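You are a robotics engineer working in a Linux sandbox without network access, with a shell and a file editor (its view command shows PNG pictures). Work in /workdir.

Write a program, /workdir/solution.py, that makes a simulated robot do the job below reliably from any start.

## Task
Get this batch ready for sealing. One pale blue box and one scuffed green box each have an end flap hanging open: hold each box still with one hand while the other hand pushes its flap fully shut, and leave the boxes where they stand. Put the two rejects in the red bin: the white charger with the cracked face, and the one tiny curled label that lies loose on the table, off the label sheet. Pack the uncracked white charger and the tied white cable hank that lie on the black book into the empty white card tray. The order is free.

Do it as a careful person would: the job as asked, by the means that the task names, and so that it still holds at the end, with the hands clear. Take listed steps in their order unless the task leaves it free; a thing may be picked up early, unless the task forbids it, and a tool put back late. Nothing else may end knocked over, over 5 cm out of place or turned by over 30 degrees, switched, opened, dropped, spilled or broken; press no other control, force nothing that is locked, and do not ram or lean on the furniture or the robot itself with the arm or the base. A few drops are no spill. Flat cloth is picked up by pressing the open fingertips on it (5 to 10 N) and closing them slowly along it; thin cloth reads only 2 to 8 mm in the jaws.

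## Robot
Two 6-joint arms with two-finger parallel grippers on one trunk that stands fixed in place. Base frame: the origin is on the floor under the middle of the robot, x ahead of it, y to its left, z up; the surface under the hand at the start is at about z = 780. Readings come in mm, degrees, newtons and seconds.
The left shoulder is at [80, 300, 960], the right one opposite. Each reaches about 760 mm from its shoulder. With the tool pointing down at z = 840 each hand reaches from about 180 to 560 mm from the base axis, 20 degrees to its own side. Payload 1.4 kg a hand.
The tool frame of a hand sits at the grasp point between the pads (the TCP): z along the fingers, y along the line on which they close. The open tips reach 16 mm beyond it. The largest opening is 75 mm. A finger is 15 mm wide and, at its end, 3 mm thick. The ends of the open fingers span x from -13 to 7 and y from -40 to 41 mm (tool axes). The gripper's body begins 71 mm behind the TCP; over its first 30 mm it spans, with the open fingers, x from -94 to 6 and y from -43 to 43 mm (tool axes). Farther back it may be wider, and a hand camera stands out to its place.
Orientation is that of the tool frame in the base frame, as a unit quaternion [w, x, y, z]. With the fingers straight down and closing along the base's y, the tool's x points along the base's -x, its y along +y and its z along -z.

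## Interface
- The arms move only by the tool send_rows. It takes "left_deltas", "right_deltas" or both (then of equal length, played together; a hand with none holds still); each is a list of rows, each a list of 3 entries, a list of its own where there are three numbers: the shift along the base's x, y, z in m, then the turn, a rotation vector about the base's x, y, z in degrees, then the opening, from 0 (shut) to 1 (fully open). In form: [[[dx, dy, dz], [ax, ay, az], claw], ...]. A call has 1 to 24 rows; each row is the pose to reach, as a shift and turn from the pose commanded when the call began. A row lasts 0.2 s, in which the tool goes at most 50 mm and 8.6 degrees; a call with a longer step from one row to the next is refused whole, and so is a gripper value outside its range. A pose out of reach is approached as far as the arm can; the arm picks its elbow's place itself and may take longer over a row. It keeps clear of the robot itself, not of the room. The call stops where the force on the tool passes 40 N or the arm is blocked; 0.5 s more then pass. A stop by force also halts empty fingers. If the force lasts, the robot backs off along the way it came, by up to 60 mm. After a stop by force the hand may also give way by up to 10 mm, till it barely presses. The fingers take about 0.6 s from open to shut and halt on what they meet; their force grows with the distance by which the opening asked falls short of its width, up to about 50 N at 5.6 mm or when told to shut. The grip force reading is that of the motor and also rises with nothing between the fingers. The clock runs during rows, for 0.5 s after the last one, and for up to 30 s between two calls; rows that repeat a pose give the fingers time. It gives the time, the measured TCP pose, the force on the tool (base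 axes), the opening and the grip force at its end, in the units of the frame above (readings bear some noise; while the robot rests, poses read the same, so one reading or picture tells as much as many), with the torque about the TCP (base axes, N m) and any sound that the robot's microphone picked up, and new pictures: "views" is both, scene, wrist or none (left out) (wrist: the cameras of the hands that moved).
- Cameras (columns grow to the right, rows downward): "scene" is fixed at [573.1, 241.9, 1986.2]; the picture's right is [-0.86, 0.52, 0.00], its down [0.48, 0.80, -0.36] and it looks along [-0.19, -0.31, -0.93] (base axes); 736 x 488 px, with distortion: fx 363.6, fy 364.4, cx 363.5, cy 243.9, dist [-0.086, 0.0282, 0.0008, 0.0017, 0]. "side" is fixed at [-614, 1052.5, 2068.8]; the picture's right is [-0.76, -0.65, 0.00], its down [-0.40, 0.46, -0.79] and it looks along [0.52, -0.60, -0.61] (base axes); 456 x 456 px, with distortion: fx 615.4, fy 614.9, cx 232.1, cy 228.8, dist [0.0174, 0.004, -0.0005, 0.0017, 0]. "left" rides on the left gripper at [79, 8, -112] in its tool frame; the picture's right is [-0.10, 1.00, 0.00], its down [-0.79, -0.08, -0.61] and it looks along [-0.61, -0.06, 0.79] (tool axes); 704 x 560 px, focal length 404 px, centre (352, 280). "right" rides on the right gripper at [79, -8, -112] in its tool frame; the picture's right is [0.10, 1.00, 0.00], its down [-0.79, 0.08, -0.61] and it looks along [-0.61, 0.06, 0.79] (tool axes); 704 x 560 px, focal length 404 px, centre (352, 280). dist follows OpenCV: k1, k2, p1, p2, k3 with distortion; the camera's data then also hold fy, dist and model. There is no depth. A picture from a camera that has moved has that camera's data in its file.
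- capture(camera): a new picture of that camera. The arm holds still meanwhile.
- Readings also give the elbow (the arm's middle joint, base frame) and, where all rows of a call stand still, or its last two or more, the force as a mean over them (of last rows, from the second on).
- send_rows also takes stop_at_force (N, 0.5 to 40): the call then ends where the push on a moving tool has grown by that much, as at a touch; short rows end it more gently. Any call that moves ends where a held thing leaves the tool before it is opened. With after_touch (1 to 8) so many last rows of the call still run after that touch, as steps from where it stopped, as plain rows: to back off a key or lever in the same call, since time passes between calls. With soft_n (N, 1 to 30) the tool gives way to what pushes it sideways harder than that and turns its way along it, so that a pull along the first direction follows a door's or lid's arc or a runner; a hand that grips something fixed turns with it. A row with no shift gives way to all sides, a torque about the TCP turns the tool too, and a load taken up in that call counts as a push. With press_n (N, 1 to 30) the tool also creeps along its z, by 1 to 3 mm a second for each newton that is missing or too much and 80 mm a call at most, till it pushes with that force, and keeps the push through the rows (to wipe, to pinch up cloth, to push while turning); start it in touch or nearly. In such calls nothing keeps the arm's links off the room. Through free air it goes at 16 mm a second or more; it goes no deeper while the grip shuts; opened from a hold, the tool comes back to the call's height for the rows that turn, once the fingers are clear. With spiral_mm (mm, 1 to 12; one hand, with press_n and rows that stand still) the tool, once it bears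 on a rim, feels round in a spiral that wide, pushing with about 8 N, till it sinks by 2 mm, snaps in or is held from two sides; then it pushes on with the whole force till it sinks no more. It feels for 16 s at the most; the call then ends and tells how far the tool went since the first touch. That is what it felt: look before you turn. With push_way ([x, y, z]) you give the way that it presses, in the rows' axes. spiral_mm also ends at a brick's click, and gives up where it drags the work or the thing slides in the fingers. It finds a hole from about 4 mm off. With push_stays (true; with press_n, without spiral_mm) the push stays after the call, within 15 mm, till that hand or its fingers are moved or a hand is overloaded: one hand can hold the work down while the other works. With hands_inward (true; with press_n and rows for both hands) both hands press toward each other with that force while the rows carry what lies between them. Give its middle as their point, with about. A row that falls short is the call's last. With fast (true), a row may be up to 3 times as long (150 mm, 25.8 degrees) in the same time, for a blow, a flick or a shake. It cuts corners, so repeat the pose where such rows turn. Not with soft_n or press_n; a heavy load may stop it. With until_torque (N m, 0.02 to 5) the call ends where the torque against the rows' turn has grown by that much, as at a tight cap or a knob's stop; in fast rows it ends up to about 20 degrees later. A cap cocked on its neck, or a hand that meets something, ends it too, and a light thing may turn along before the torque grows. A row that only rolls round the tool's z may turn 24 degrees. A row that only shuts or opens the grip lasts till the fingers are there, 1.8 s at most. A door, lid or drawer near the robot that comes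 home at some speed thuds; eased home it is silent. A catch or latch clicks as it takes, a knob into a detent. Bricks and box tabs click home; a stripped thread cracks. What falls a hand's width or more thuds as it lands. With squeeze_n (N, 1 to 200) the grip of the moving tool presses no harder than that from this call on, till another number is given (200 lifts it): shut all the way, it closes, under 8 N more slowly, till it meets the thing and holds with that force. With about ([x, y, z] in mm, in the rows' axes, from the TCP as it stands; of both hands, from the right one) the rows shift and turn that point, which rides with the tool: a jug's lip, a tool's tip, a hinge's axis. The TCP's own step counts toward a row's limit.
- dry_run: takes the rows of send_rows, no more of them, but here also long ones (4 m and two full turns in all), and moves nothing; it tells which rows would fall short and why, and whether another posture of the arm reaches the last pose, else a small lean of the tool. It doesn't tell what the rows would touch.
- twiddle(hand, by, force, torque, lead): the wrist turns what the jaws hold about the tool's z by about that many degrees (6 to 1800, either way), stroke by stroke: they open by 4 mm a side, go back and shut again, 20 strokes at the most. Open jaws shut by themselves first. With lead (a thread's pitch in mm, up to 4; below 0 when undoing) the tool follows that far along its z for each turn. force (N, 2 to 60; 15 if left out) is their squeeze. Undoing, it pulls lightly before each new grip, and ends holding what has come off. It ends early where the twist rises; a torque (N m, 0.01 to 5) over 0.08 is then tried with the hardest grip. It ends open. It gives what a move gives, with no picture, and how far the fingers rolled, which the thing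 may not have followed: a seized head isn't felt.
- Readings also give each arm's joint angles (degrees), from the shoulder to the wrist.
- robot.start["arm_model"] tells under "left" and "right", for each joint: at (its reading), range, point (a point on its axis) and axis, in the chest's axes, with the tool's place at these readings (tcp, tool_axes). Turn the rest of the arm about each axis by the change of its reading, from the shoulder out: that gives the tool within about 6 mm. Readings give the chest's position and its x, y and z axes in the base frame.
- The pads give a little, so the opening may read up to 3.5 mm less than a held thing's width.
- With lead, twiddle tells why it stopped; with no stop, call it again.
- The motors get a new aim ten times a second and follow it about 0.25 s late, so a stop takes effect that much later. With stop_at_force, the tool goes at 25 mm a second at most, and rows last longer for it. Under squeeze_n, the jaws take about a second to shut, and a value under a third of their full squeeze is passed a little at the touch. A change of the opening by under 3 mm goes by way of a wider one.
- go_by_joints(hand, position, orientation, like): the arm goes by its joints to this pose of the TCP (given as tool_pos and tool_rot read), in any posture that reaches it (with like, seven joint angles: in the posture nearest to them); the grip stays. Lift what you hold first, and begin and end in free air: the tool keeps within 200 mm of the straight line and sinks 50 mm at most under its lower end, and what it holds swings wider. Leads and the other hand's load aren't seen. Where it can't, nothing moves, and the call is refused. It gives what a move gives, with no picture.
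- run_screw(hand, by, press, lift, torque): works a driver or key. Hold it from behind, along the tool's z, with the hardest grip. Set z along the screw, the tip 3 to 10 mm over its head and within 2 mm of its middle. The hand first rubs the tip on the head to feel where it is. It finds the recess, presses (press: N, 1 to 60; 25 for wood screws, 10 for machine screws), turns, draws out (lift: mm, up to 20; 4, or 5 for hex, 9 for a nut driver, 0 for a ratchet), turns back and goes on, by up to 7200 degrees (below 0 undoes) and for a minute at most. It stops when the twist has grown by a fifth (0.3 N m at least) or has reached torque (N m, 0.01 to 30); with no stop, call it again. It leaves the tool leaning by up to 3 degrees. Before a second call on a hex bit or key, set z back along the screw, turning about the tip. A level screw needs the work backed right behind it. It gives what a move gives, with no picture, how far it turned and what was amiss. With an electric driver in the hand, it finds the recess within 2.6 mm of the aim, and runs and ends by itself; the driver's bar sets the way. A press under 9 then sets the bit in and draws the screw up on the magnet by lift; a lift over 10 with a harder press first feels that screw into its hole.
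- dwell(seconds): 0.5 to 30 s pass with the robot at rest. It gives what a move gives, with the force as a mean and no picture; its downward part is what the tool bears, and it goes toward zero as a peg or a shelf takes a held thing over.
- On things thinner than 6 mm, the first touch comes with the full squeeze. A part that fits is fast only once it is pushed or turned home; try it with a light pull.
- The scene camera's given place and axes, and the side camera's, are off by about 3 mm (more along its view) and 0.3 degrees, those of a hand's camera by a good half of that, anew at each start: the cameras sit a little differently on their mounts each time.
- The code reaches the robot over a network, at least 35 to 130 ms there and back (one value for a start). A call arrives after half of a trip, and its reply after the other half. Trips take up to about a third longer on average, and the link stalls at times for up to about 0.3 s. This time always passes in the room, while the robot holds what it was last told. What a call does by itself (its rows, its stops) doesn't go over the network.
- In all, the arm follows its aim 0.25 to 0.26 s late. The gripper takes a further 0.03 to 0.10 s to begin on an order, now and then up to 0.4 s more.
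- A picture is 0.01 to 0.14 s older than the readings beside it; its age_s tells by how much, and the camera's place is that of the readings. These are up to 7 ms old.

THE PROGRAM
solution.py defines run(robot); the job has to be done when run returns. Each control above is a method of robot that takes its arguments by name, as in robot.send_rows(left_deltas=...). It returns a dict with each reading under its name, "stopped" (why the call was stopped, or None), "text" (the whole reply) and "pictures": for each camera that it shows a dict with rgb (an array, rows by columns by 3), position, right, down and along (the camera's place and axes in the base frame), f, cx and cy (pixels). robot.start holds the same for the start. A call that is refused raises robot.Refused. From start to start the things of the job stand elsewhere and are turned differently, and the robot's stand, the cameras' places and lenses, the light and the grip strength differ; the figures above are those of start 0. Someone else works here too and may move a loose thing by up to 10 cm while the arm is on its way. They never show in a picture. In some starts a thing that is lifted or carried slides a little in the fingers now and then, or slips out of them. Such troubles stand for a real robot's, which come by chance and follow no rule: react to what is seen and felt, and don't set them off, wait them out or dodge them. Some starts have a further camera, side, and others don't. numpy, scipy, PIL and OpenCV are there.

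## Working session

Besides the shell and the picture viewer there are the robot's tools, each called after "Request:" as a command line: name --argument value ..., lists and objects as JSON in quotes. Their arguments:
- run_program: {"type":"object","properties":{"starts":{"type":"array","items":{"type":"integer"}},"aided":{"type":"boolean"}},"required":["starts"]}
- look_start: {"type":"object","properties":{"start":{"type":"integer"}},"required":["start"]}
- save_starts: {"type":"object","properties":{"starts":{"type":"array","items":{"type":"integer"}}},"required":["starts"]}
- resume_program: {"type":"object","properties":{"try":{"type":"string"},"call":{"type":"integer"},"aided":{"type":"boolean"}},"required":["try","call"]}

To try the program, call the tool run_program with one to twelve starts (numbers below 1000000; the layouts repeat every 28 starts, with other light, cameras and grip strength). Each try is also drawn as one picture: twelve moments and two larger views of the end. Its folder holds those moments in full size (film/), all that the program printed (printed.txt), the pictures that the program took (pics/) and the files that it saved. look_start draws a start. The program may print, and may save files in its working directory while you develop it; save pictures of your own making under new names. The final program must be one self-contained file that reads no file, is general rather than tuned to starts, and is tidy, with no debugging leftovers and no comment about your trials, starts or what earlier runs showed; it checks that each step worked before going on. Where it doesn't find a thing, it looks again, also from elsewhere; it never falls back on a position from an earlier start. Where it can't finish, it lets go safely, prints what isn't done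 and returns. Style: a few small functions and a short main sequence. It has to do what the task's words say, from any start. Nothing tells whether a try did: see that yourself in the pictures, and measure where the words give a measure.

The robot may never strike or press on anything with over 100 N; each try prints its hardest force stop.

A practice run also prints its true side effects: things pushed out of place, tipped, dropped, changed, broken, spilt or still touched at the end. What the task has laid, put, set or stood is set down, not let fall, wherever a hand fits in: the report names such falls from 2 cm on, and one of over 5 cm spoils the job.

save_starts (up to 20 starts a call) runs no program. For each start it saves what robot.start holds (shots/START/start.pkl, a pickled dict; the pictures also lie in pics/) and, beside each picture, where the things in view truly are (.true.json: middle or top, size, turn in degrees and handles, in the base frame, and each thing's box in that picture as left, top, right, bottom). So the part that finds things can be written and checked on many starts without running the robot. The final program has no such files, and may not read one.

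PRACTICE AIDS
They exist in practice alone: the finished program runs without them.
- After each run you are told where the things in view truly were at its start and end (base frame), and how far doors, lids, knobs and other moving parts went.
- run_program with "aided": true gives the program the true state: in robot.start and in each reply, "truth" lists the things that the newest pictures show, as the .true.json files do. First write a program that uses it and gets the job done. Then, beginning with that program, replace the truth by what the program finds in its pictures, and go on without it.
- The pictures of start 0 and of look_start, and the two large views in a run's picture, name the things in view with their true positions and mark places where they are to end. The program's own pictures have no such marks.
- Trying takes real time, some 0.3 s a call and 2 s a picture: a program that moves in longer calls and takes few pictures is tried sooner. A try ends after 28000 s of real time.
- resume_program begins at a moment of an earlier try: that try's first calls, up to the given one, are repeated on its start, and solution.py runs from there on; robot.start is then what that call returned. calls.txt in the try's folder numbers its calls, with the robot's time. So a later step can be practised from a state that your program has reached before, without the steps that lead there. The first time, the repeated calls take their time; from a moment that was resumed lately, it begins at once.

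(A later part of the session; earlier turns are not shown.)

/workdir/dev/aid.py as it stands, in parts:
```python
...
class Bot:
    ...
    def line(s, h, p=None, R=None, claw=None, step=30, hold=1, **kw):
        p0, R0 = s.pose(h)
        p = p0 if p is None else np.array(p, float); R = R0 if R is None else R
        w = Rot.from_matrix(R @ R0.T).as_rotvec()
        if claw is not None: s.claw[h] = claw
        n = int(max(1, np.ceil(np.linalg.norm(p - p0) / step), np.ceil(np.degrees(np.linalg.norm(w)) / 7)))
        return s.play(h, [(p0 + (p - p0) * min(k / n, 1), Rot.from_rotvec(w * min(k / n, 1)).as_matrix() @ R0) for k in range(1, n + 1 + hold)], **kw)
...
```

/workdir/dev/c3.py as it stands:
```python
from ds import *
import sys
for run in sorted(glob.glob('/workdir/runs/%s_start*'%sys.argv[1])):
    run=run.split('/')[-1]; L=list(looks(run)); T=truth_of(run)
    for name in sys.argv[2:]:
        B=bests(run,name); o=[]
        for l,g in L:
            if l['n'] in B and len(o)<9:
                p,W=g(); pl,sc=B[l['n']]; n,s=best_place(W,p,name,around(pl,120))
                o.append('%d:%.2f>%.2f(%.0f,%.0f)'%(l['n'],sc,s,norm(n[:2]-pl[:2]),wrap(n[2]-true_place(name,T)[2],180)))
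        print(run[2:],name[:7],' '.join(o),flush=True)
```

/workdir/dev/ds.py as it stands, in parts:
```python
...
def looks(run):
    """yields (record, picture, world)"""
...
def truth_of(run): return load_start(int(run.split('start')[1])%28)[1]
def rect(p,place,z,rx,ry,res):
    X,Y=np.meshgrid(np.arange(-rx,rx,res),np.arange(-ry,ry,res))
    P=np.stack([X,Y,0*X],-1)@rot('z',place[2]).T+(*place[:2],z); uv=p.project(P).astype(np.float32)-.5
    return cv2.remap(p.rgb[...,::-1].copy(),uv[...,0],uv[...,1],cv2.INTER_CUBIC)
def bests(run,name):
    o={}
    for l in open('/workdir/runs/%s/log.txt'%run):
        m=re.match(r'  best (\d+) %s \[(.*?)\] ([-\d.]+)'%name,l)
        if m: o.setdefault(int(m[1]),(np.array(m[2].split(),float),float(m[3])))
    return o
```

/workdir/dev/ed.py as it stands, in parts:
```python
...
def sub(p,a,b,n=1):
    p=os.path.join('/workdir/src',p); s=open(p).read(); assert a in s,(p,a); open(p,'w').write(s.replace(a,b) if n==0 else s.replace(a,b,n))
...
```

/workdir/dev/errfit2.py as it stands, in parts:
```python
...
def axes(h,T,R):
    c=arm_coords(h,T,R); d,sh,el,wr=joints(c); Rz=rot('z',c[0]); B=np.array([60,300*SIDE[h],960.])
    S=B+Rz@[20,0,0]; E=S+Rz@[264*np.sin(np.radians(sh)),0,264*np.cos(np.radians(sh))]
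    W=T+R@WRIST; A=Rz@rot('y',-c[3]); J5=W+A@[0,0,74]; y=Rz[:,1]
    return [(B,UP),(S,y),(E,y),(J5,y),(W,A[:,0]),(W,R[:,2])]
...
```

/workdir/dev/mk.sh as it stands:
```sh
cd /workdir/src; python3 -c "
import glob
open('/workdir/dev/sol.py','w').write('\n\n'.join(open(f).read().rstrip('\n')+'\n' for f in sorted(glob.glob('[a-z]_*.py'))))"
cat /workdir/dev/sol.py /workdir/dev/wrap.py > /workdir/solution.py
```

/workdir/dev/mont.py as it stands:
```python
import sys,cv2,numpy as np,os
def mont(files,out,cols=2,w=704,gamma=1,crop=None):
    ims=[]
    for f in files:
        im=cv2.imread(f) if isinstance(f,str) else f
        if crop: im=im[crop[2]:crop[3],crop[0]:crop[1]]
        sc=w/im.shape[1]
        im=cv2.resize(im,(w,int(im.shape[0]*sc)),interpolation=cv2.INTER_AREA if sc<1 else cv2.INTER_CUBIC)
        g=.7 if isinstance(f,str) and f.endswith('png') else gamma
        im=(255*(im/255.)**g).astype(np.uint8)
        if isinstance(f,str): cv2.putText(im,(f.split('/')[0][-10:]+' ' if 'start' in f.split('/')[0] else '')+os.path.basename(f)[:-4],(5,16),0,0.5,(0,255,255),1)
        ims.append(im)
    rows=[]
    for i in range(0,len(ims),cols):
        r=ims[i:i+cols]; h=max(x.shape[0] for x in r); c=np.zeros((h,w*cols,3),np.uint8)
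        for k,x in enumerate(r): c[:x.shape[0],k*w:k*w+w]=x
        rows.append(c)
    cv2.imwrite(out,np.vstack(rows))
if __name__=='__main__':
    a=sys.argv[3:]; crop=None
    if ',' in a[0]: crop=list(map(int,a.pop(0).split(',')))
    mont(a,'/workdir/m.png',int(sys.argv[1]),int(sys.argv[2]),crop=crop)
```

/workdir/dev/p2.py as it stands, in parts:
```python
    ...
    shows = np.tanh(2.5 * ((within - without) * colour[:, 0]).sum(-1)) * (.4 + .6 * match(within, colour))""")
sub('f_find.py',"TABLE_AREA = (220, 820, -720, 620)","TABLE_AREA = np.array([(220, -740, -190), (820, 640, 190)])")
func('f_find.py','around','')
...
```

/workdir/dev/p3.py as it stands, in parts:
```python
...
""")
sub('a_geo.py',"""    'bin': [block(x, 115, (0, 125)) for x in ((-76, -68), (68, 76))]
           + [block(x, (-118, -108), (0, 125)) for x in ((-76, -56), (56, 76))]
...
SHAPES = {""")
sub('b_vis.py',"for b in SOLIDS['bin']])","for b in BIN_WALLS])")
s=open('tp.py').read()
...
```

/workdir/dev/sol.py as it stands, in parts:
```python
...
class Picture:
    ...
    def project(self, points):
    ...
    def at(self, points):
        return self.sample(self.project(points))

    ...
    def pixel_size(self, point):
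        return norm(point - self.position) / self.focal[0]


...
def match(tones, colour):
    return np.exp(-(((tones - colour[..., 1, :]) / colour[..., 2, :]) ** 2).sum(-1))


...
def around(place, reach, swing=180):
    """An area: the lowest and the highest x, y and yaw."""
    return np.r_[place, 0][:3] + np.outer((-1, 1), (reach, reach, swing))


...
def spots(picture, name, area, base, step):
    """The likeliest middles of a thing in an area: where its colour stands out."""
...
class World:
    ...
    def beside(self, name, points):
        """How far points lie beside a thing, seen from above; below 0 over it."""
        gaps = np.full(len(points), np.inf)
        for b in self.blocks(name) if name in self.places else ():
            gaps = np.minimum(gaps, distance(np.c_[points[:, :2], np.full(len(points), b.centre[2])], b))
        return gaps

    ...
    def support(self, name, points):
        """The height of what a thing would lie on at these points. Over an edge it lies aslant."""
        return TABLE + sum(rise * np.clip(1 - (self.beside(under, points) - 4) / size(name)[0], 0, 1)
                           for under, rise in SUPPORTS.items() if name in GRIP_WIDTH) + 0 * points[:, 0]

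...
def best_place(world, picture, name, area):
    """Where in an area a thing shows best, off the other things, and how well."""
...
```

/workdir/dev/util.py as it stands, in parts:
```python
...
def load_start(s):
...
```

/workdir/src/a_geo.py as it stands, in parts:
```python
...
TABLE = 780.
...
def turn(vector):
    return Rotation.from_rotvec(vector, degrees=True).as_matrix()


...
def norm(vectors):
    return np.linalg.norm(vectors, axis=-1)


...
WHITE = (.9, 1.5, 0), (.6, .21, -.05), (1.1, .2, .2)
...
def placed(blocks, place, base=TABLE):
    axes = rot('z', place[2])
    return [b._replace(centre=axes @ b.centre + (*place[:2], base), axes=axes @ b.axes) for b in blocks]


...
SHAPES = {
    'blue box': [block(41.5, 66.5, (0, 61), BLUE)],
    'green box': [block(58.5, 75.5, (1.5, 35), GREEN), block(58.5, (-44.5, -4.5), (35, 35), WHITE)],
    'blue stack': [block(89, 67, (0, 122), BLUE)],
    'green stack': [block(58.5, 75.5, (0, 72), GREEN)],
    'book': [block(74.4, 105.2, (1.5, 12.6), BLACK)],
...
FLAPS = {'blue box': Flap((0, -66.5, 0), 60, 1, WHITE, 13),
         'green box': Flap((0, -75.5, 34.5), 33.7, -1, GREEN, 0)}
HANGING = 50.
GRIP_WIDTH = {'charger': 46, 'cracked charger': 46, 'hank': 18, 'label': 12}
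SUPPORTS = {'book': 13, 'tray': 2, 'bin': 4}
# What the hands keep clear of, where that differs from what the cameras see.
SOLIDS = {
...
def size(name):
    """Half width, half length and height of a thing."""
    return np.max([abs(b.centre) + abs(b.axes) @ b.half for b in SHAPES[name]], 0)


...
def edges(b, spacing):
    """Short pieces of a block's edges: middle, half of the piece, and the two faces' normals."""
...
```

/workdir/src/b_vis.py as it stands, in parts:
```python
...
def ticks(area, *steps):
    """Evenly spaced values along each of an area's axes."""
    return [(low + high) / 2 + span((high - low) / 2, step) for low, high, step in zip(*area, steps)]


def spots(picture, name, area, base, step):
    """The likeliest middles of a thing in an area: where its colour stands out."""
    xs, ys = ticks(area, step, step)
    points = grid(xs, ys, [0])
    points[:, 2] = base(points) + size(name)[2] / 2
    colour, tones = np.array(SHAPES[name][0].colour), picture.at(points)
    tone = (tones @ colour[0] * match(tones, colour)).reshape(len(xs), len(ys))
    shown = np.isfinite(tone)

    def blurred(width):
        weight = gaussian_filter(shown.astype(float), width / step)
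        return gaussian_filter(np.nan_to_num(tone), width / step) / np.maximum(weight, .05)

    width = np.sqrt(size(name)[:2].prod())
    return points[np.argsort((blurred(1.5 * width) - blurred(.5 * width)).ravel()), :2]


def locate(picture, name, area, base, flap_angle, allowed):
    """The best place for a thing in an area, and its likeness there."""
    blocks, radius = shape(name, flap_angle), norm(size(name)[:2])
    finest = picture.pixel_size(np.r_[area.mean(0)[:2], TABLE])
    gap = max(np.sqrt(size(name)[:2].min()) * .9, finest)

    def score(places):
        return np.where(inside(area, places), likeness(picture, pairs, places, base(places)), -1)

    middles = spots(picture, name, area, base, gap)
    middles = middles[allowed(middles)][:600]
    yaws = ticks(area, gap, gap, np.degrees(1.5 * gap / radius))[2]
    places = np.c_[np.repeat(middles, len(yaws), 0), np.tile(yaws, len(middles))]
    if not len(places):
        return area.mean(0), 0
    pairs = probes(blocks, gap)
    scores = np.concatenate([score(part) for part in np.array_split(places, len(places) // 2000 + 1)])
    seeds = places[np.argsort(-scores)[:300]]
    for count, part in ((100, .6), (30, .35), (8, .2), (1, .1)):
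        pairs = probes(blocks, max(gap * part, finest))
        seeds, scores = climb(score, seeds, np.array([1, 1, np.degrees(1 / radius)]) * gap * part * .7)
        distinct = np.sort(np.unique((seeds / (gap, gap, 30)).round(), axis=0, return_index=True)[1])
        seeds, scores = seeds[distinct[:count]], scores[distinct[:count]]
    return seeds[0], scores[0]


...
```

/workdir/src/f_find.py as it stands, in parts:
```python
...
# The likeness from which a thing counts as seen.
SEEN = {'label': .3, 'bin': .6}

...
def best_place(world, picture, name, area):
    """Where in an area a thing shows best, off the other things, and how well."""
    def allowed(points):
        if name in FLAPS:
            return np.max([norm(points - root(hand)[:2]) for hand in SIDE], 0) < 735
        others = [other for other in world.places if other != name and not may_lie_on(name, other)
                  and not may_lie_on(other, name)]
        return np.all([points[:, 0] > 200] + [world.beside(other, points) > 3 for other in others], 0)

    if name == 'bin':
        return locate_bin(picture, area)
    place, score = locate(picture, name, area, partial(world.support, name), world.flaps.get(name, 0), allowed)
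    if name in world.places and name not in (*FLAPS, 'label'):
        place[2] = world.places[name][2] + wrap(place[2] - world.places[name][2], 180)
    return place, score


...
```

```bash
cd /workdir/dev; sh mk.sh; cat > c4.py <<'E'
from ds import *
import sys
np.set_printoptions(precision=2,suppress=True,linewidth=200)
ims=[]
for run,n in (('013_start1',8),('013_start7',8),('013_start6',242),('011_start1',136),('013_start4',249)):
    for l,g in looks(run):
        if l['n']==n:
            p,W=g(); pl,sc=bests(run,'hank')[n]
            print(run,n,'old',pl,sc,'places',{k:v.round() for k,v in W.places.items() if k in('book','charger','hank','tray')})
            for r in (120,60,20,5):
                o=best_place(W,p,'hank',around(pl,r)); print('   ',r,o)
            area=around(pl,120); gap=max(np.sqrt(size('hank')[:2].min())*.9,p.pixel_size(np.r_[pl[:2],TABLE]))
            m=spots(p,'hank',area,partial(W.support,'hank'),gap); print('  rank',np.flatnonzero(norm(m-pl[:2])<3)[:5],'gap',gap,'supp',W.support('hank',pl[None]),W.beside('book',pl[None]))
E
python3 c4.py
```

```text
013_start1 8 old [593.6 280.3 293.2] 0.6 places {'book': array([556., 316., 180.]), 'tray': array([574., 134.,   3.])}
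    120 (array([640.24, 299.  , 119.34]), np.float64(0.2883121296647792))
    60 (array([593.43, 280.19, 293.32]), np.float64(0.6140977210105801))
    20 (array([593.43, 280.19, 293.32]), np.float64(0.6140977210105801))
    5 (array([593.43, 280.19, 293.32]), np.float64(0.6140977210105801))
  rank [1117] gap 3.073618348917787 supp [793.] [-5.55]
013_start7 8 old [519.1 251.   90.9] 0.71 places {'book': array([505., 318.,   0.]), 'tray': array([580., 111.,  86.])}
    120 (array([562.08, 253.47,  94.51]), np.float64(0.33140409169818213))
    60 (array([518.99, 251.17, -89.07]), np.float64(0.7151582301600827))
    20 (array([518.99, 251.17, -89.07]), np.float64(0.7151582301600827))
    5 (array([518.99, 251.17, -89.07]), np.float64(0.7151582301600827))
  rank [933] gap 3.073618348917787 supp [793.] [-5.55]
013_start6 242 old [510.  222.9  12.2] 0.42 places {'book': array([505., 275.,  -0.]), 'tray': array([545., -36.,  68.]), 'hank': array([510., 222.,  12.]), 'charger': array([ 551.,  -26., -100.])}
    120 (array([510.32, 171.02,  -9.96]), np.float64(0.22215055278331963))
    60 (array([509.94, 222.95,  12.17]), np.float64(0.4217413155198422))
    20 (array([509.94, 222.95,  12.17]), np.float64(0.4217413155198422))
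    5 (array([509.94, 222.95,  12.17]), np.float64(0.4217413155198422))
  rank [2566] gap 3.073618348917787 supp [793.] [-5.55]
011_start1 136 old [795.4  43.8  96.9] 0.46 places {'book': array([ 555.,  317., -180.]), 'tray': array([576., 135., 183.]), 'charger': array([578., 153., -87.])}
    120 (array([833.59,  26.17,   6.05]), np.float64(0.3074306913558808))
    60 (array([832.94,  30.43, 189.14]), np.float64(0.3087778404013103))
    20 (array([803.5 ,  50.21, 260.53]), np.float64(0.26957341243656396))
    5 (array([791.68,  48.53, -65.34]), np.float64(0.22161834026625513))
  rank [204] gap 3.073618348917787 supp [780.] [235.91]
013_start4 249 old [479.6 223.1  18.2] 0.27 places {'book': array([554., 272., 180.]), 'tray': array([581.,  37.,  21.]), 'charger': array([579.,  54., -68.]), 'hank': array([480., 220.,  15.])}
    120 (array([478.57, 225.54,  16.41]), np.float64(0.2876912811096221))
    60 (array([478.57, 225.54,  16.41]), np.float64(0.2876912811096221))
    20 (array([478.57, 225.54,  16.37]), np.float64(0.28803126719305333))
    5 (array([478.74, 225.04,  16.11]), np.float64(0.2928567470632975))
  rank [301] gap 3.073618348917787 supp [793.] [-0.11]
```

```bash
cd /workdir/dev; cat > c5.py <<'E'
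from ds import *
import sys
np.set_printoptions(precision=2,suppress=True,linewidth=200)
ims=[]
for run,n in (('013_start1',8),('013_start6',242),('013_start4',249)):
    for l,g in looks(run):
        if l['n']==n:
            p,W=g(); pl,sc=bests(run,'hank')[n]
            a=rect(p,(pl[0],pl[1],0),800,120,120,.6); a=(255*(a/255)**.6).astype(np.uint8)
            X,Y=np.meshgrid(np.arange(-120,120,.6),np.arange(-120,120,.6)); P=np.stack([X+pl[0],Y+pl[1],0*X+800],-1)
            t=p.at(P); c=np.array(WHITE); v=t@c[0]*match(t,c); b=np.clip(np.nan_to_num(v,nan=-1)*160+80,0,255).astype(np.uint8)
            ims.append(np.vstack([a,np.dstack([b]*3)]))
cv2.imwrite('/workdir/m.png',np.hstack(ims))
E
python3 c5.py
```

```text
(no output)
```

View /workdir/m.png

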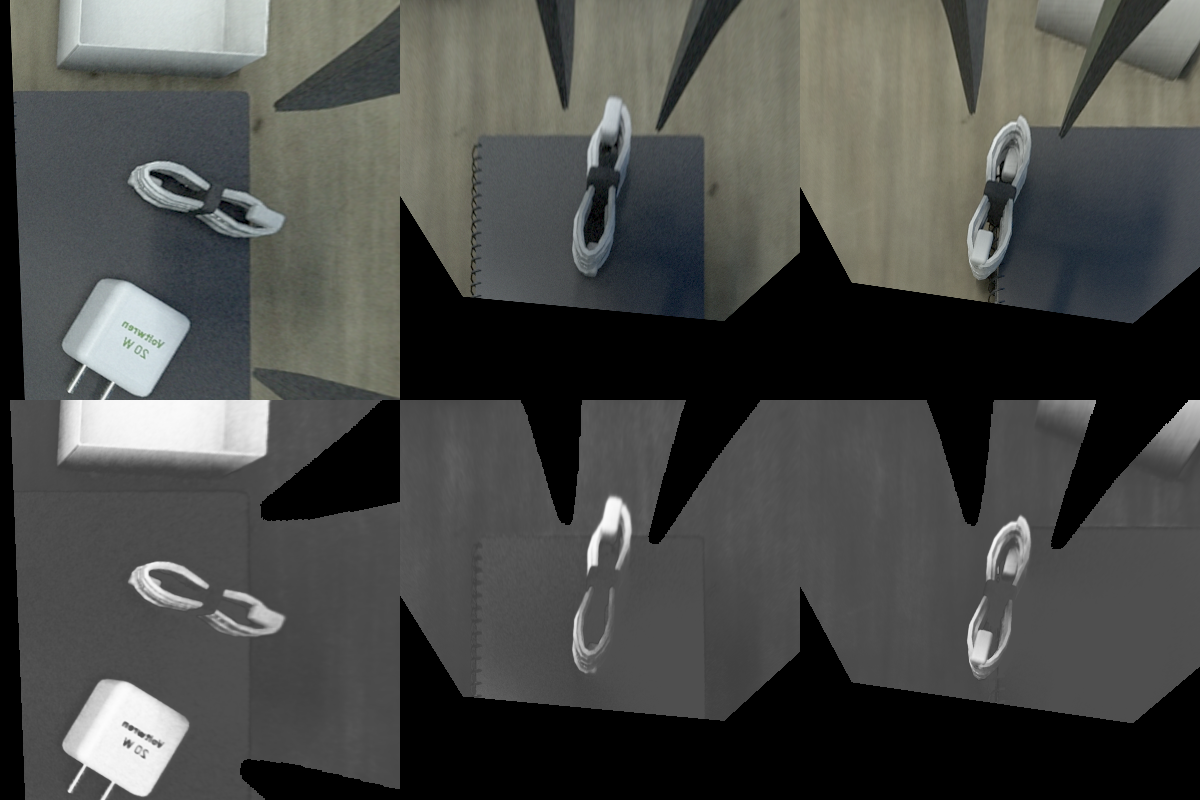

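```bash
cd /workdir/dev; cat > e1.py <<'E'
from ed import *
sub('b_vis.py',"tone = (tones @ colour[0] * match(tones, colour)).reshape(len(xs), len(ys))","tone = np.tanh(3 * tones @ colour[0] * match(tones, colour)).reshape(len(xs), len(ys))")
sub('b_vis.py',"""    middles = middles[allowed(middles)][:600]
    yaws = ticks(area, gap, gap, np.degrees(1.5 * gap / radius))[2]
""","""    middles = middles[allowed(middles)][:1800 if name == 'hank' else 600]
    yaws = ticks(area, gap, gap, np.degrees(1.5 * gap / radius))[2]
    yaws = yaws[(yaws < yaws[0] + 180) | (name in ONE_WAY)]
""")
sub('a_geo.py',"HANGING = 50.\n","HANGING = 50.\n# Things that do not look the same after half a turn.\nONE_WAY = (*FLAPS, 'label')\n")
sub('f_find.py',"name not in (*FLAPS, 'label')","name not in ONE_WAY")
sub('f_find.py',"SEEN = {'label': .3, 'bin': .6}","SEEN = {'label': .3, 'bin': .6, 'charger': .48, 'cracked charger': .48}")
E
python3 e1.py; sh mk.sh; time python3 c4.py | grep -v '^    \(60\|20\|5\)'; time python3 c3.py 013 hank tray
```

```text
013_start1 8 old [593.6 280.3 293.2] 0.6 places {'book': array([556., 316., 180.]), 'tray': array([574., 134.,   3.])}
    120 (array([593.49, 280.24, 293.34]), np.float64(0.6150393073897363))
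  rank [1066] gap 3.073618348917787 supp [793.] [-5.55]
013_start7 8 old [519.1 251.   90.9] 0.71 places {'book': array([505., 318.,   0.]), 'tray': array([580., 111.,  86.])}
    120 (array([519.1 , 251.17,  90.9 ]), np.float64(0.7152454493951511))
  rank [934] gap 3.073618348917787 supp [793.] [-5.55]
013_start6 242 old [510.  222.9  12.2] 0.42 places {'book': array([505., 275.,  -0.]), 'tray': array([545., -36.,  68.]), 'hank': array([510., 222.,  12.]), 'charger': array([ 551.,  -26., -100.])}
    120 (array([509.94, 223.01,  12.23]), np.float64(0.4211306753557952))
  rank [1559] gap 3.073618348917787 supp [793.] [-5.55]
011_start1 136 old [795.4  43.8  96.9] 0.46 places {'book': array([ 555.,  317., -180.]), 'tray': array([576., 135., 183.]), 'charger': array([578., 153., -87.])}
    120 (array([833.59,  26.17,   6.05]), np.float64(0.3074306913558808))
  rank [191] gap 3.073618348917787 supp [780.] [235.91]
013_start4 249 old [479.6 223.1  18.2] 0.27 places {'book': array([554., 272., 180.]), 'tray': array([581.,  37.,  21.]), 'charger': array([579.,  54., -68.]), 'hank': array([480., 220.,  15.])}
    120 (array([478.57, 225.54,  16.41]), np.float64(0.2876912811096221))
  rank [256] gap 3.073618348917787 supp [793.] [-0.11]
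3_start1 hank 8:0.60>0.62(0,0) 226:0.64>0.64(0,1) 229:0.52>0.52(0,1) 238:0.15>0.23(98,-22) 491:0.61>0.61(0,1) 496:0.49>0.49(0,1) 506:0.15>0.24(80,-26)
3_start1 tray 5:0.82>0.82(1,-0) 10:0.76>0.76(1,0) 212:0.58>0.55(4,1) 215:0.63>0.66(0,0) 241:0.56>0.56(1,1) 243:0.40>0.60(26,1) 247:0.66>0.65(1,1) 249:0.41>0.56(10,1) 252:0.61>0.61(1,0)
3_start3 hank 8:0.62>0.62(0,0) 156:0.57>0.57(0,-1) 159:0.45>0.46(0,-1) 167:0.23>0.21(86,-64)
3_start3 tray 5:0.89>0.88(0,0) 10:0.82>0.82(0,0) 170:0.47>0.50(2,1) 173:0.62>0.61(0,0)
3_start4 hank 9:0.65>0.65(0,1) 230:0.61>0.61(0,-0) 233:0.47>0.47(0,1) 242:0.42>0.45(29,5) 244:0.44>0.49(2,3) 246:0.38>0.50(5,3) 249:0.27>0.29(3,5) 253:0.35>0.46(11,3) 255:0.46>0.57(4,2)
3_start4 tray 6:0.78>0.77(1,0) 11:0.83>0.83(0,0) 212:0.54>0.53(3,1) 214:0.50>0.47(1,1)
3_start5 hank 7:0.67>0.67(0,0) 217:0.65>0.65(0,0) 220:0.53>0.53(0,1) 227:0.15>0.22(125,-7)
3_start5 tray 5:0.86>0.86(1,1) 9:0.77>0.77(0,1) 204:0.50>0.49(2,0) 207:0.67>0.67(1,1) 230:0.36>0.56(24,1) 233:0.67>0.67(1,1)
3_start6 hank 8:0.67>0.67(0,0) 238:0.59>0.59(0,0) 242:0.42>0.42(0,1) 251:0.09>0.16(73,-14) 571:0.62>0.62(0,2) 573:0.47>0.47(0,3) 581:0.09>0.16(112,23)
3_start6 tray 6:0.91>0.91(4,1) 10:0.76>0.76(0,0) 222:0.53>0.53(1,0) 224:0.55>0.55(1,0) 254:0.38>0.37(5,-0) 257:0.21>0.39(26,31)
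3_start7 hank 8:0.71>0.72(0,-0) 221:0.59>0.59(0,-0) 224:0.48>0.48(0,1) 231:0.14>0.28(126,-1)
3_start7 tray 5:0.87>0.87(1,0) 10:0.65>0.65(0,0) 206:0.47>0.48(2,-0) 209:0.50>0.47(30,0) 234:0.41>0.55(38,-0) 237:0.62>0.61(1,0) 240:0.41>0.53(157,0) 243:0.41>0.47(9,13) 245:0.49>0.48(11,-78)
real	0m46.019s
user	0m40.828s
sys	0m4.459s

real	2m38.856s
user	2m24.636s
sys	0m12.784s
```

```bash
cd /workdir/dev; cat > c6.py <<'E'
from ds import *
import sys
np.set_printoptions(precision=2,suppress=True,linewidth=200)
ims=[]
def drawb(im,pic,blocks,col):
    for b in blocks:
        m,p,o,t=edges(b,1000)
        for a,c in zip(m-p,m+p):
            u=pic.project(np.array([a,c])@b.axes.T+b.centre); cv2.line(im,tuple(u[0].astype(int)),tuple(u[1].astype(int)),col,1,cv2.LINE_AA)
for run,ns in (('013_start7',(206,209,234,237,240,243)),('013_start6',(254,257))):
    for l,g in looks(run):
        if l['n'] in ns:
            p,W=g(); pl,sc=bests(run,'tray')[l['n']]; n,s=best_place(W,p,'tray',around(pl,120))
            im=(255*(p.rgb[...,::-1]/255)**.7).astype(np.uint8); im[~np.isfinite(p.tones[...,0])]//=2
            drawb(im,p,placed(SHAPES['tray'],W.places['tray']),(0,255,255)); drawb(im,p,placed(SHAPES['tray'],n),(0,0,255))
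            cv2.putText(im,'%d %.2f'%(l['n'],s),(5,25),0,.8,(0,255,255),2); ims.append(cv2.resize(im,(440,350)))
cv2.imwrite('/workdir/m.png',np.vstack([np.hstack(ims[:4]),np.hstack(ims[4:8])]))
E
python3 c6.py; grep -n "best 2[0-4]. tray" /workdir/runs/013_start7/log.txt
```

```text
290:  best 206 tray [551.3 112.3  85.5] 0.47 d [-29.5   0.8   0. ] 1.1s
291:  best 206 tray [580.  110.5  86.4] 0.46 d [-0.8 -1.   0.8] 0.0s
295:  best 209 tray [574.4 113.3  86.2] 0.50 d [-4.5  3.2  0.3] 1.2s
331:  best 234 tray [540.8 112.7  85.9] 0.41 d [-38.4   1.9  -0.3] 1.0s
332:  best 234 tray [579.1 110.8  86.2] 0.00 d [0. 0. 0.] 0.0s
337:  best 237 tray [578.3 109.4  86. ] 0.62 d [37.5 -3.4 -0.2] 1.0s
338:  best 237 tray [540.8 112.8  86.3] 0.00 d [0. 0. 0.] 0.0s
343:  best 240 tray [694.    2.9   7.6] 0.41 d [ 114.8 -107.6  -78.7] 1.1s
344:  best 240 tray [579.2 110.4  86.3] 0.00 d [0. 0. 0.] 0.0s
349:  best 243 tray [716.6  -6.9   6.2] 0.41 d [22.4 -9.2 -1.1] 1.0s
350:  best 243 tray [694.2   2.3   7.3] 0.00 d [0. 0. 0.] 0.0s
356:  best 245 tray [712.7  -3.3 -82.2] 0.49 d [ -2.5   4.3 -89.4] 1.1s
357:  best 245 tray [715.2  -7.7   7.3] 0.00 d [0. 0. 0.] 0.0s
361:  best 247 tray [702.7  18.  -82.1] 0.50 d [-10.6  23.7  -2.1] 1.1s
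362:  best 247 tray [713.3  -5.6 -79.9] 0.00 d [ 0. -0.  0.] 0.0s
```

View /workdir/m.png

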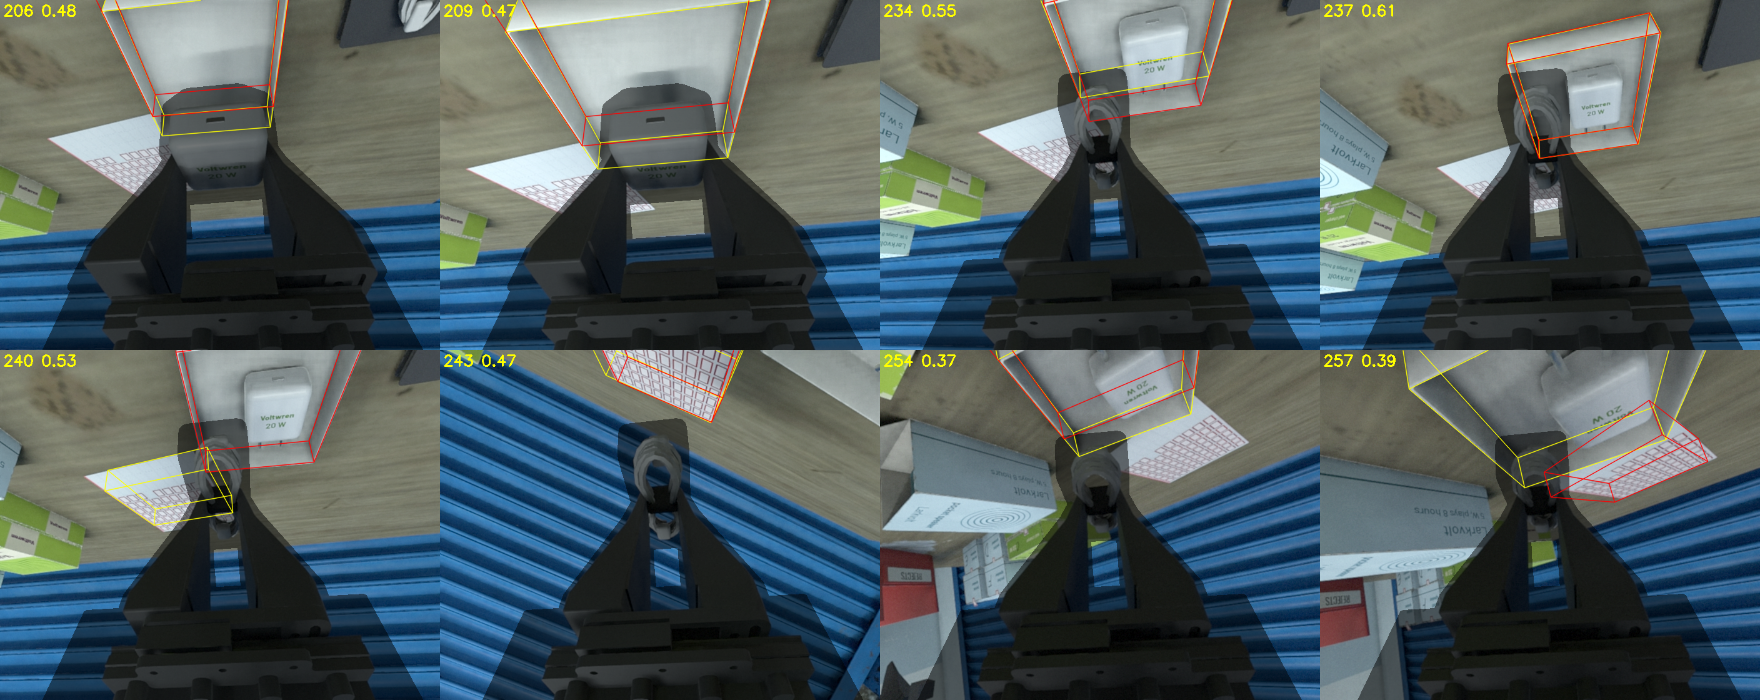

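```bash
cd /workdir/dev; python3 - <<'E'
from ds import *
for s in (0,1,2,3):
    T=load_start(s)[1]
    for t in T:
        if s==0 or 'sheet' in t['name']: print(s,{k:v for k,v in t.items() if k in('name','centre','top','size','turn','yaw','middle')})
E
cat tv.py | head -30; cat util.py; for n in 'blue box' 'green box' bin; do echo $n; cat /workdir/runs/013*/log.txt | grep "best [0-9]* $n" | grep ' d ' | sed 's/.*\] \([-0-9.]*\) d.*/\1/' | sort | head -24 | tr '\n' ' '; echo; done
```

```text
from util import load_start, load_run, STARTS
from sol import *
import time,sys
np.set_printoptions(precision=1,suppress=True,linewidth=200)
NM={'blue box':'blue','green box':'green','book':'book','tray':'tray','bin':'bin','charger':'charger','cracked charger':'reject','hank':'hank','label':'label'}
def true_place(name,Tr):
    t=Tr[NM[name]].copy()
    off={'charger':9,'cracked charger':9,'label':-4.5}.get(name,0)
    t[:2]+=(rot('z',t[2])@[0,off,0])[:2]; return t
def draw(im,pic,blocks,col,k=1):
    for b in blocks:
        m,p,o,t=edges(b,1000)
        for a,c in zip(m-p,m+p):
            u=pic.project(np.array([a,c])@b.axes.T+b.centre)*k
            cv2.line(im,tuple((u[0]*8).astype(int)),tuple((u[1]*8).astype(int)),col,1,cv2.LINE_AA,3)
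def reach(p): return np.maximum(norm(p-(60,300)),norm(p-(60,-300)))<735
def scene_test(d,Tr,tag):
    pic=Picture(d).balance(); im=cv2.resize(d['rgb'][...,::-1],None,fx=3,fy=3,interpolation=cv2.INTER_CUBIC); out=[]; known=[]
    for name in ('blue box','green box','book','tray','bin','cracked charger'):
        area=(220,760,-720,620); z=TABLE
        al=reach if name in FLAPS else (lambda p:np.min([distance(np.c_[p,p[:,0]*0+785],b) for b in known],0)>10)
        pl,sc=locate(pic,name,area,lambda p:z,allowed=al); known+=placed(shape(name),pl,z)
        if name=='green box': known+=stacks(pic,known)
        e=pl-true_place(name,Tr) if NM[name] in Tr else pl*np.nan; e[2]=wrap(e[2],180 if name in('book','tray','bin') else 360)
        out.append('%s %s%.0f/%.0f %.2f'%(name[:3],'!' if norm(e[:2])>20 or abs(e[2])>8 else '',norm(e[:2]),e[2],sc))
    draw(im,pic,known,(0,255,255),3)
    sp=specks(pic,area); print(tag,' | '.join(out),'specks',[int(norm(p-Tr['label'][:2])) for p in sp])
    c=pic.project(np.array([500,-100,800.]))*3
    return cv2.getRectSubPix(im,(660,1000),tuple(map(float,c)))
if __name__=='__main__':
import numpy as np, cv2, pickle, json, os, glob
from scipy.spatial.transform import Rotation as Rot
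def load_start(s):
    d=pickle.load(open(f'/workdir/shots/{s}/start.pkl','rb'))
    T=[]
    for c in d['pictures']:
        T+=json.load(open(f'/workdir/shots/{s}/pics/000_{c}.true.json'))['things']
    o=truth(T)
    for k in range(s%28,90,28):
        for f in glob.glob(f'/workdir/shots/{k}/pics/*.true.json'): o={**truth(json.load(open(f))['things']),**o}
    o.setdefault('label',np.r_[o['blue'][:2]+[-90,-140],-90])
    return d,o
KEY={'unsealed speaker box':'blue','scuffed charger box':'green','cracked wall charger':'reject','wall charger':'charger','tied cable hank':'hank','tally book':'book','card tray inside':'tray','reject bin':'bin','curled stray label':'label'}
def truth(T):
    o={}
    for t in T:
        if t['name'] in KEY:
            c=t.get('centre',t.get('top')); o[KEY[t['name']]]=np.array([c[0],c[1],t['yaw']])
    return o
STARTS=[s for s in range(400) if os.path.exists(f'/workdir/shots/{s}/start.pkl')]
def proj(p,P):
    d=np.asarray(P,float)-p['position']; z=d@p['along']
    x=(d@p['right'])/z; y=(d@p['down'])/z
    if 'dist' in p:
        k1,k2,p1,p2,k3=p['dist']; r=x*x+y*y; g=1+r*(k1+r*(k2+r*k3))
        x,y=x*g+2*p1*x*y+p2*(r+2*x*x),y*g+p1*(r+2*y*y)+2*p2*x*y
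    return np.stack([p['cx']+p['f']*x,p['cy']+p.get('fy',p['f'])*y],-1),z
def ortho(p,z,x0,x1,y0,y1,res):
    X,Y=np.meshgrid(np.arange(x1,x0,-res),np.arange(y1,y0,-res),indexing='ij')
    uv,_=proj(p,np.stack([X,Y,np.full_like(X,z,float)],-1))
    return cv2.remap(p['rgb'],uv[...,0].astype(np.float32)-.5,uv[...,1].astype(np.float32)-.5,cv2.INTER_CUBIC)
def q2R(q): return Rot.from_quat([q[1],q[2],q[3],q[0]]).as_matrix()
def load_run(d):
    return pickle.load(open(f'/workdir/runs/{d}/log.pkl','rb'))
blue box
0.05 0.18 0.20 0.20 0.23 0.24 0.24 0.25 0.26 0.27 0.27 0.27 0.28 0.28 0.29 0.29 0.29 0.30 0.30 0.30 0.30 0.30 0.30 0.31 
green box
0.31 0.34 0.35 0.36 0.39 0.40 0.41 0.43 0.45 0.45 0.45 0.46 0.47 0.49 0.50 0.50 0.51 0.52 0.52 0.53 0.53 0.53 0.53 0.55 
bin
0.94 0.94 0.94 0.95 0.95 0.95 0.95 0.95 0.95 0.96 0.96 0.96 0.96 0.96 0.96 0.96 0.96 0.96 0.97 0.97 0.97 0.97 0.97 0.98 Traceback (most recent call last):
  File "<stdin>", line 5, in <module>
AttributeError: 'str' object has no attribute 'items'
```

```bash
cd /workdir/dev; python3 - <<'E'
import json,glob
for s in (0,1,2,3):
    for f in glob.glob(f'/workdir/shots/{s}/pics/000_scene.true.json'):
        for t in json.load(open(f))['things']:
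            if s==0 or 'sheet' in t['name']: print(s,{k:v for k,v in t.items() if k not in('box',)})
E
grep "best [0-9]* blue box" /workdir/runs/013_start{1,3,5}/log.txt | cut -c15-120
```

```text
0 {'name': 'unsealed speaker box', 'centre': [470.0, -110.0, 811.0], 'size': [83.0, 133.0, 61.0], 'yaw': -90.0, 'tilt': 0, 'foot_top_z': [780.0, 841.0]}
0 {'name': 'flap of the unsealed speaker box', 'centre': [379.0, -110.0, 801.0], 'handles': [[358.0, -110.0, 816.0]], 'moves': 'turns', 'axis': [0.0, -1.0, 0.0], 'pivot': [404.0, -110.0, 780.0], 'now': 51.4, 'shut_open': [0.0, 70.0]}
0 {'name': 'scuffed charger box', 'centre': [320.0, 60.0, 799.0], 'size': [117.0, 151.0, 37.0], 'yaw': 0.0, 'tilt': 0, 'foot_top_z': [780.0, 817.0]}
0 {'name': 'flap of the scuffed charger box', 'centre': [320.0, -28.0, 802.0], 'handles': [[320.0, -39.0, 794.0]], 'moves': 'turns', 'axis': [-1.0, 0.0, 0.0], 'pivot': [320.0, -15.0, 815.0], 'now': 47.6, 'shut_open': [0.0, 70.0]}
0 {'name': 'cracked wall charger', 'centre': [515.0, -309.0, 793.0], 'size': [46.0, 70.0, 26.0], 'yaw': 35.0, 'tilt': 0, 'foot_top_z': [780.0, 806.0]}
0 {'name': 'curled stray label', 'centre': [380.0, -250.0, 780.0], 'size': [12.0, 9.0, 0.0], 'yaw': -90.0, 'tilt': 0, 'foot_top_z': [780.0, 780.0]}
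0 {'name': 'wall charger', 'centre': [469.0, 406.0, 806.0], 'size': [46.0, 70.0, 26.0], 'yaw': 160.0, 'tilt': 0, 'foot_top_z': [793.0, 819.0]}
0 {'name': 'card tray inside', 'top': [490.0, 137.0, 782.0], 'size': [104.0, 118.0], 'yaw': -175.0}
0 {'name': 'tied cable hank', 'centre': [422.0, 338.0, 801.0], 'size': [26.0, 88.0, 16.0], 'yaw': -87.0, 'tilt': 0, 'foot_top_z': [793.0, 809.0]}
0 {'name': 'curled stray label end', 'centre': [374.0, -250.0, 784.0], 'moves': 'turns', 'axis': [0.0, -1.0, 0.0], 'pivot': [376.0, -250.0, 780.0], 'now': -64.0, 'shut_open': [0.0, 90.0]}
0 {'name': 'tally book', 'centre': [450.0, 370.0, 786.0], 'size': [155.0, 210.0, 13.0], 'yaw': 0.0, 'tilt': 0, 'foot_top_z': [780.0, 793.0]}
0 {'name': 'rear flap of the scuffed charger box', 'centre': [320.0, 134.0, 796.0], 'handles': [[320.0, 136.0, 783.0]], 'moves': 'turns', 'axis': [1.0, 0.0, 0.0], 'pivot': [320.0, 135.0, 815.0], 'now': 0.0, 'shut_open': [0.0, 70.0]}
0 {'name': 'flap of the sealed speaker box marked f', 'centre': [608.0, -331.0, 874.0], 'handles': [[607.0, -331.0, 900.0]], 'moves': 'turns', 'axis': [0.08, -1.0, 0.0], 'pivot': [607.0, -331.0, 842.0], 'now': -0.0, 'shut_open': [0.0, 70.0]}
0 {'name': 'reject bin', 'centre': [381.0, -509.0, 842.0], 'size': [150.0, 235.0, 125.0], 'yaw': 39.0, 'tilt': 0, 'foot_top_z': [780.0, 905.0], 'handles': [[452.0, -598.0, 845.0]]}
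0 {'name': 'card tray', 'centre': [490.0, 137.0, 793.0], 'size': [109.0, 122.0, 27.0], 'yaw': -175.0, 'tilt': 0, 'foot_top_z': [780.0, 807.0]}
0 {'name': 'pocket speaker', 'centre': [476.0, -110.0, 805.0], 'size': [68.0, 108.0, 46.0], 'yaw': -90.0, 'tilt': 0, 'foot_top_z': [782.0, 828.0]}
013_start1/log.txt:  best 5 blue box [ 572.2 -163.6  -89.4] 0.70 d  1.7s
013_start1/log.txt:  best 17 blue box [ 574.7 -161.4  -90.6] 0.75 d [ 0.5 -0.  -0.6] 1.8s
013_start1/log.txt:  best 23 blue box [ 574.6 -162.4  -89.9] 0.66 d [-0.5 -0.7  0.1] 1.7s
013_start1/log.txt:  best 297 blue box [ 609.  -164.   -88.8] 0.27 d [34.4 -2.1  1.5] 2.1s
013_start1/log.txt:  best 301 blue box [ 574.2 -162.6  -90.3] 0.80 d [ 0.  -0.6 -0.1] 1.9s
013_start1/log.txt:  best 303 blue box [ 574.1 -162.3  -90.2] 0.73 d [0.  0.3 0. ] 2.0s
013_start1/log.txt:  best 307 blue box [ 602.6 -126.2  -12.3] 0.20 d [29.  36.3 77.9] 1.9s
013_start3/log.txt:  best 5 blue box [ 510.8 -108.   -91.1] 0.79 d  1.6s
013_start3/log.txt:  best 16 blue box [ 513.  -108.7  -90.2] 0.74 d [ 0.5  0.6 -0.3] 1.6s
013_start3/log.txt:  best 23 blue box [ 518.6 -110.   -89.6] 0.63 d [-0.7 -1.8  0.3] 1.8s
013_start3/log.txt:  best 192 blue box [ 533.3 -110.4  -89.5] 0.32 d [15.6 -2.7  0.3] 2.2s
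013_start3/log.txt:  best 196 blue box [ 520.6 -106.3  -89.1] 0.64 d [3.4 2.  0.4] 2.1s
013_start3/log.txt:  best 198 blue box [ 519.4 -106.   -89. ] 0.46 d [1.4 2.6 0.9] 2.2s
013_start3/log.txt:  best 201 blue box [ 524.4 -106.3  -89.7] 0.33 d [ 6.5  1.  -0.1] 2.0s
013_start3/log.txt:  best 230 blue box [ 508.7 -115.2   88.9] 0.46 d [-11.1  -9.  178.3] 1.9s
013_start3/log.txt:  best 230 blue box [ 513.  -112.9  -92.8] 0.24 d [-6.8 -6.7 -3.4] 0.1s
013_start5/log.txt:  best 5 blue box [ 527.3 -112.6  -90.5] 0.66 d  1.6s
013_start5/log.txt:  best 15 blue box [ 522.8 -111.1  -90.6] 0.72 d [ 0.9 -0.1 -0.7] 1.9s
013_start5/log.txt:  best 21 blue box [ 523.6 -111.3  -89.5] 0.67 d [ 0.  -0.9  0.3] 1.8s
013_start5/log.txt:  best 254 blue box [ 521.7 -110.7  -90.3] 0.50 d [-2.8  0.  -0.3] 2.2s
013_start5/log.txt:  best 258 blue box [ 526.2 -108.3  -88.8] 0.35 d [4.4 1.2 0.6] 1.9s
013_start5/log.txt:  best 261 blue box [ 524.3 -109.3  -89.3] 0.30 d [-0.4  2.   0.3] 2.0s
013_start5/log.txt:  best 264 blue box [ 524.7 -111.4 -269.2] 0.33 d [   0.2   -1.4 -179.5] 2.1s
013_start5/log.txt:  best 291 blue box [ 511.  -142.4  -94.8] 0.35 d [-13.9 -31.2  -5.5] 2.0s
013_start5/log.txt:  best 294 blue box [ 510.7 -142.5  -94.6] 0.32 d [-14.2 -31.3  -5.3] 2.2s
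013_start5/log.txt:  best 296 blue box [ 510.1 -142.9  -96.8] 0.30 d [-15.2 -29.6  -7.6] 1.9s
013_start5/log.txt:  best 308 blue box [ 439.5 -211.9   -3.8] 0.28 d [-85.3 -98.8  85.4] 1.9s
013_start5/log.txt:  best 311 blue box [ 469.6 -184.8   86.7] 0.38 d [-55.3 -71.6 175.9] 2.0s
013_start5/log.txt:  best 313 blue box [ 469.3 -183.9   86.6] 0.31 d [-55.6 -70.7 175.9] 2.0s
013_start5/log.txt:  best 325 blue box [ 458.  -198.4   87.4] 0.29 d [-66.8 -85.2 176.7] 1.8s
013_start5/log.txt:  best 329 blue box [ 461.  -194.9  -91.2] 0.28 d [-63.9 -81.7  -1.9] 2.0s
013_start5/log.txt:  best 334 blue box [ 461.3 -195.2  -90.5] 0.29 d [-66.8 -81.    0.5] 2.1s
013_start5/log.txt:  best 507 blue box [ 429.6 -226.5   -2.7] 0.29 d [ -99.2 -112.5   88.4] 1.8s
013_start5/log.txt:  best 511 blue box [ 456.7 -199.2   87.5] 0.33 d [-72.  -85.2 178.6] 1.9s
013_start5/log.txt:  best 513 blue box [ 456.5 -199.9   87.5] 0.36 d [-72.2 -86.  178.6] 1.9s
013_start5/log.txt:  best 525 blue box [ 460.2 -201.8  -93.9] 0.26 d [-68.6 -87.9  -2.8] 1.8s
013_start5/log.txt:  best 528 blue box [ 453.5 -203.    86.6] 0.33 d [-78.3 -86.  175.6] 1.7s
013_start5/log.txt:  best 530 blue box [ 453.3 -202.5   86.9] 0.35 d [-78.5 -85.5 175.9] 1.8s
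013_start5/log.txt:  best 543 blue box [ 426.2 -229.    -2.8] 0.30 d [-105.6 -112.1   86.2] 1.9s
013_start5/log.txt:  best 547 blue box [ 452.5 -203.6  -92.9] 0.34 d [-79.3 -86.6  -3.9] 1.8s
013_start5/log.txt:  best 550 blue box [ 452.3 -203.8   86.6] 0.37 d [-79.5 -86.9 175.6] 1.9s
013_start5/log.txt:  best 562 blue box [ 425.3 -230.5   -2.7] 0.30 d [-106.5 -113.5   86.3] 1.8s
013_start5/log.txt:  best 565 blue box [ 452.  -203.9   87.1] 0.34 d [-79.7 -87.  176.1] 2.1s
013_start5/log.txt:  best 567 blue box [ 451.3 -203.2   87.2] 0.36 d [-80.5 -86.3 176.2] 1.9s
```

```bash
cd /workdir/dev; cat > c7.py <<'E'
from ds import *
ims=[]
for run in ('013_start1','013_start3','013_start5','013_start6','013_start7'):
    L=list(looks(run)); T=truth_of(run); o=T['blue'][:2]-(470,-110)
    p,W=L[0][1](); a=rect(p,(680+o[0],130+o[1],0),780,150,150,1); ims.append((255*(a/255)**.7).astype(np.uint8))
    for k in range(0,300,50): cv2.line(ims[-1],(k,0),(k,8),(0,0,255)); cv2.line(ims[-1],(0,k),(8,k),(0,0,255))
cv2.imwrite('/workdir/m.png',np.hstack(ims))
E
python3 c7.py
```

```text
(no output)
```

View /workdir/m.png

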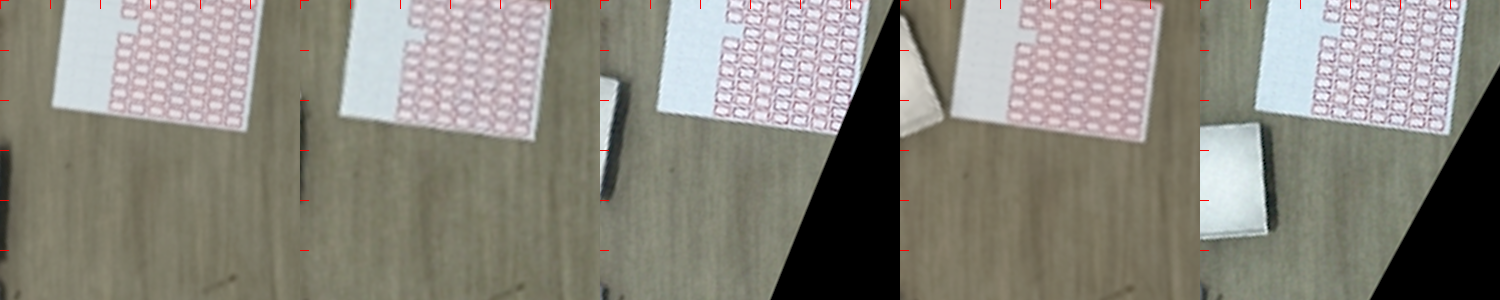

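```bash
cd /workdir/dev; sed -i 's/(680+o\[0\],130+o\[1\],0)/(690+o[0],20+o[1],7)/' c7.py; python3 c7.py
```

```text
(no output)
```

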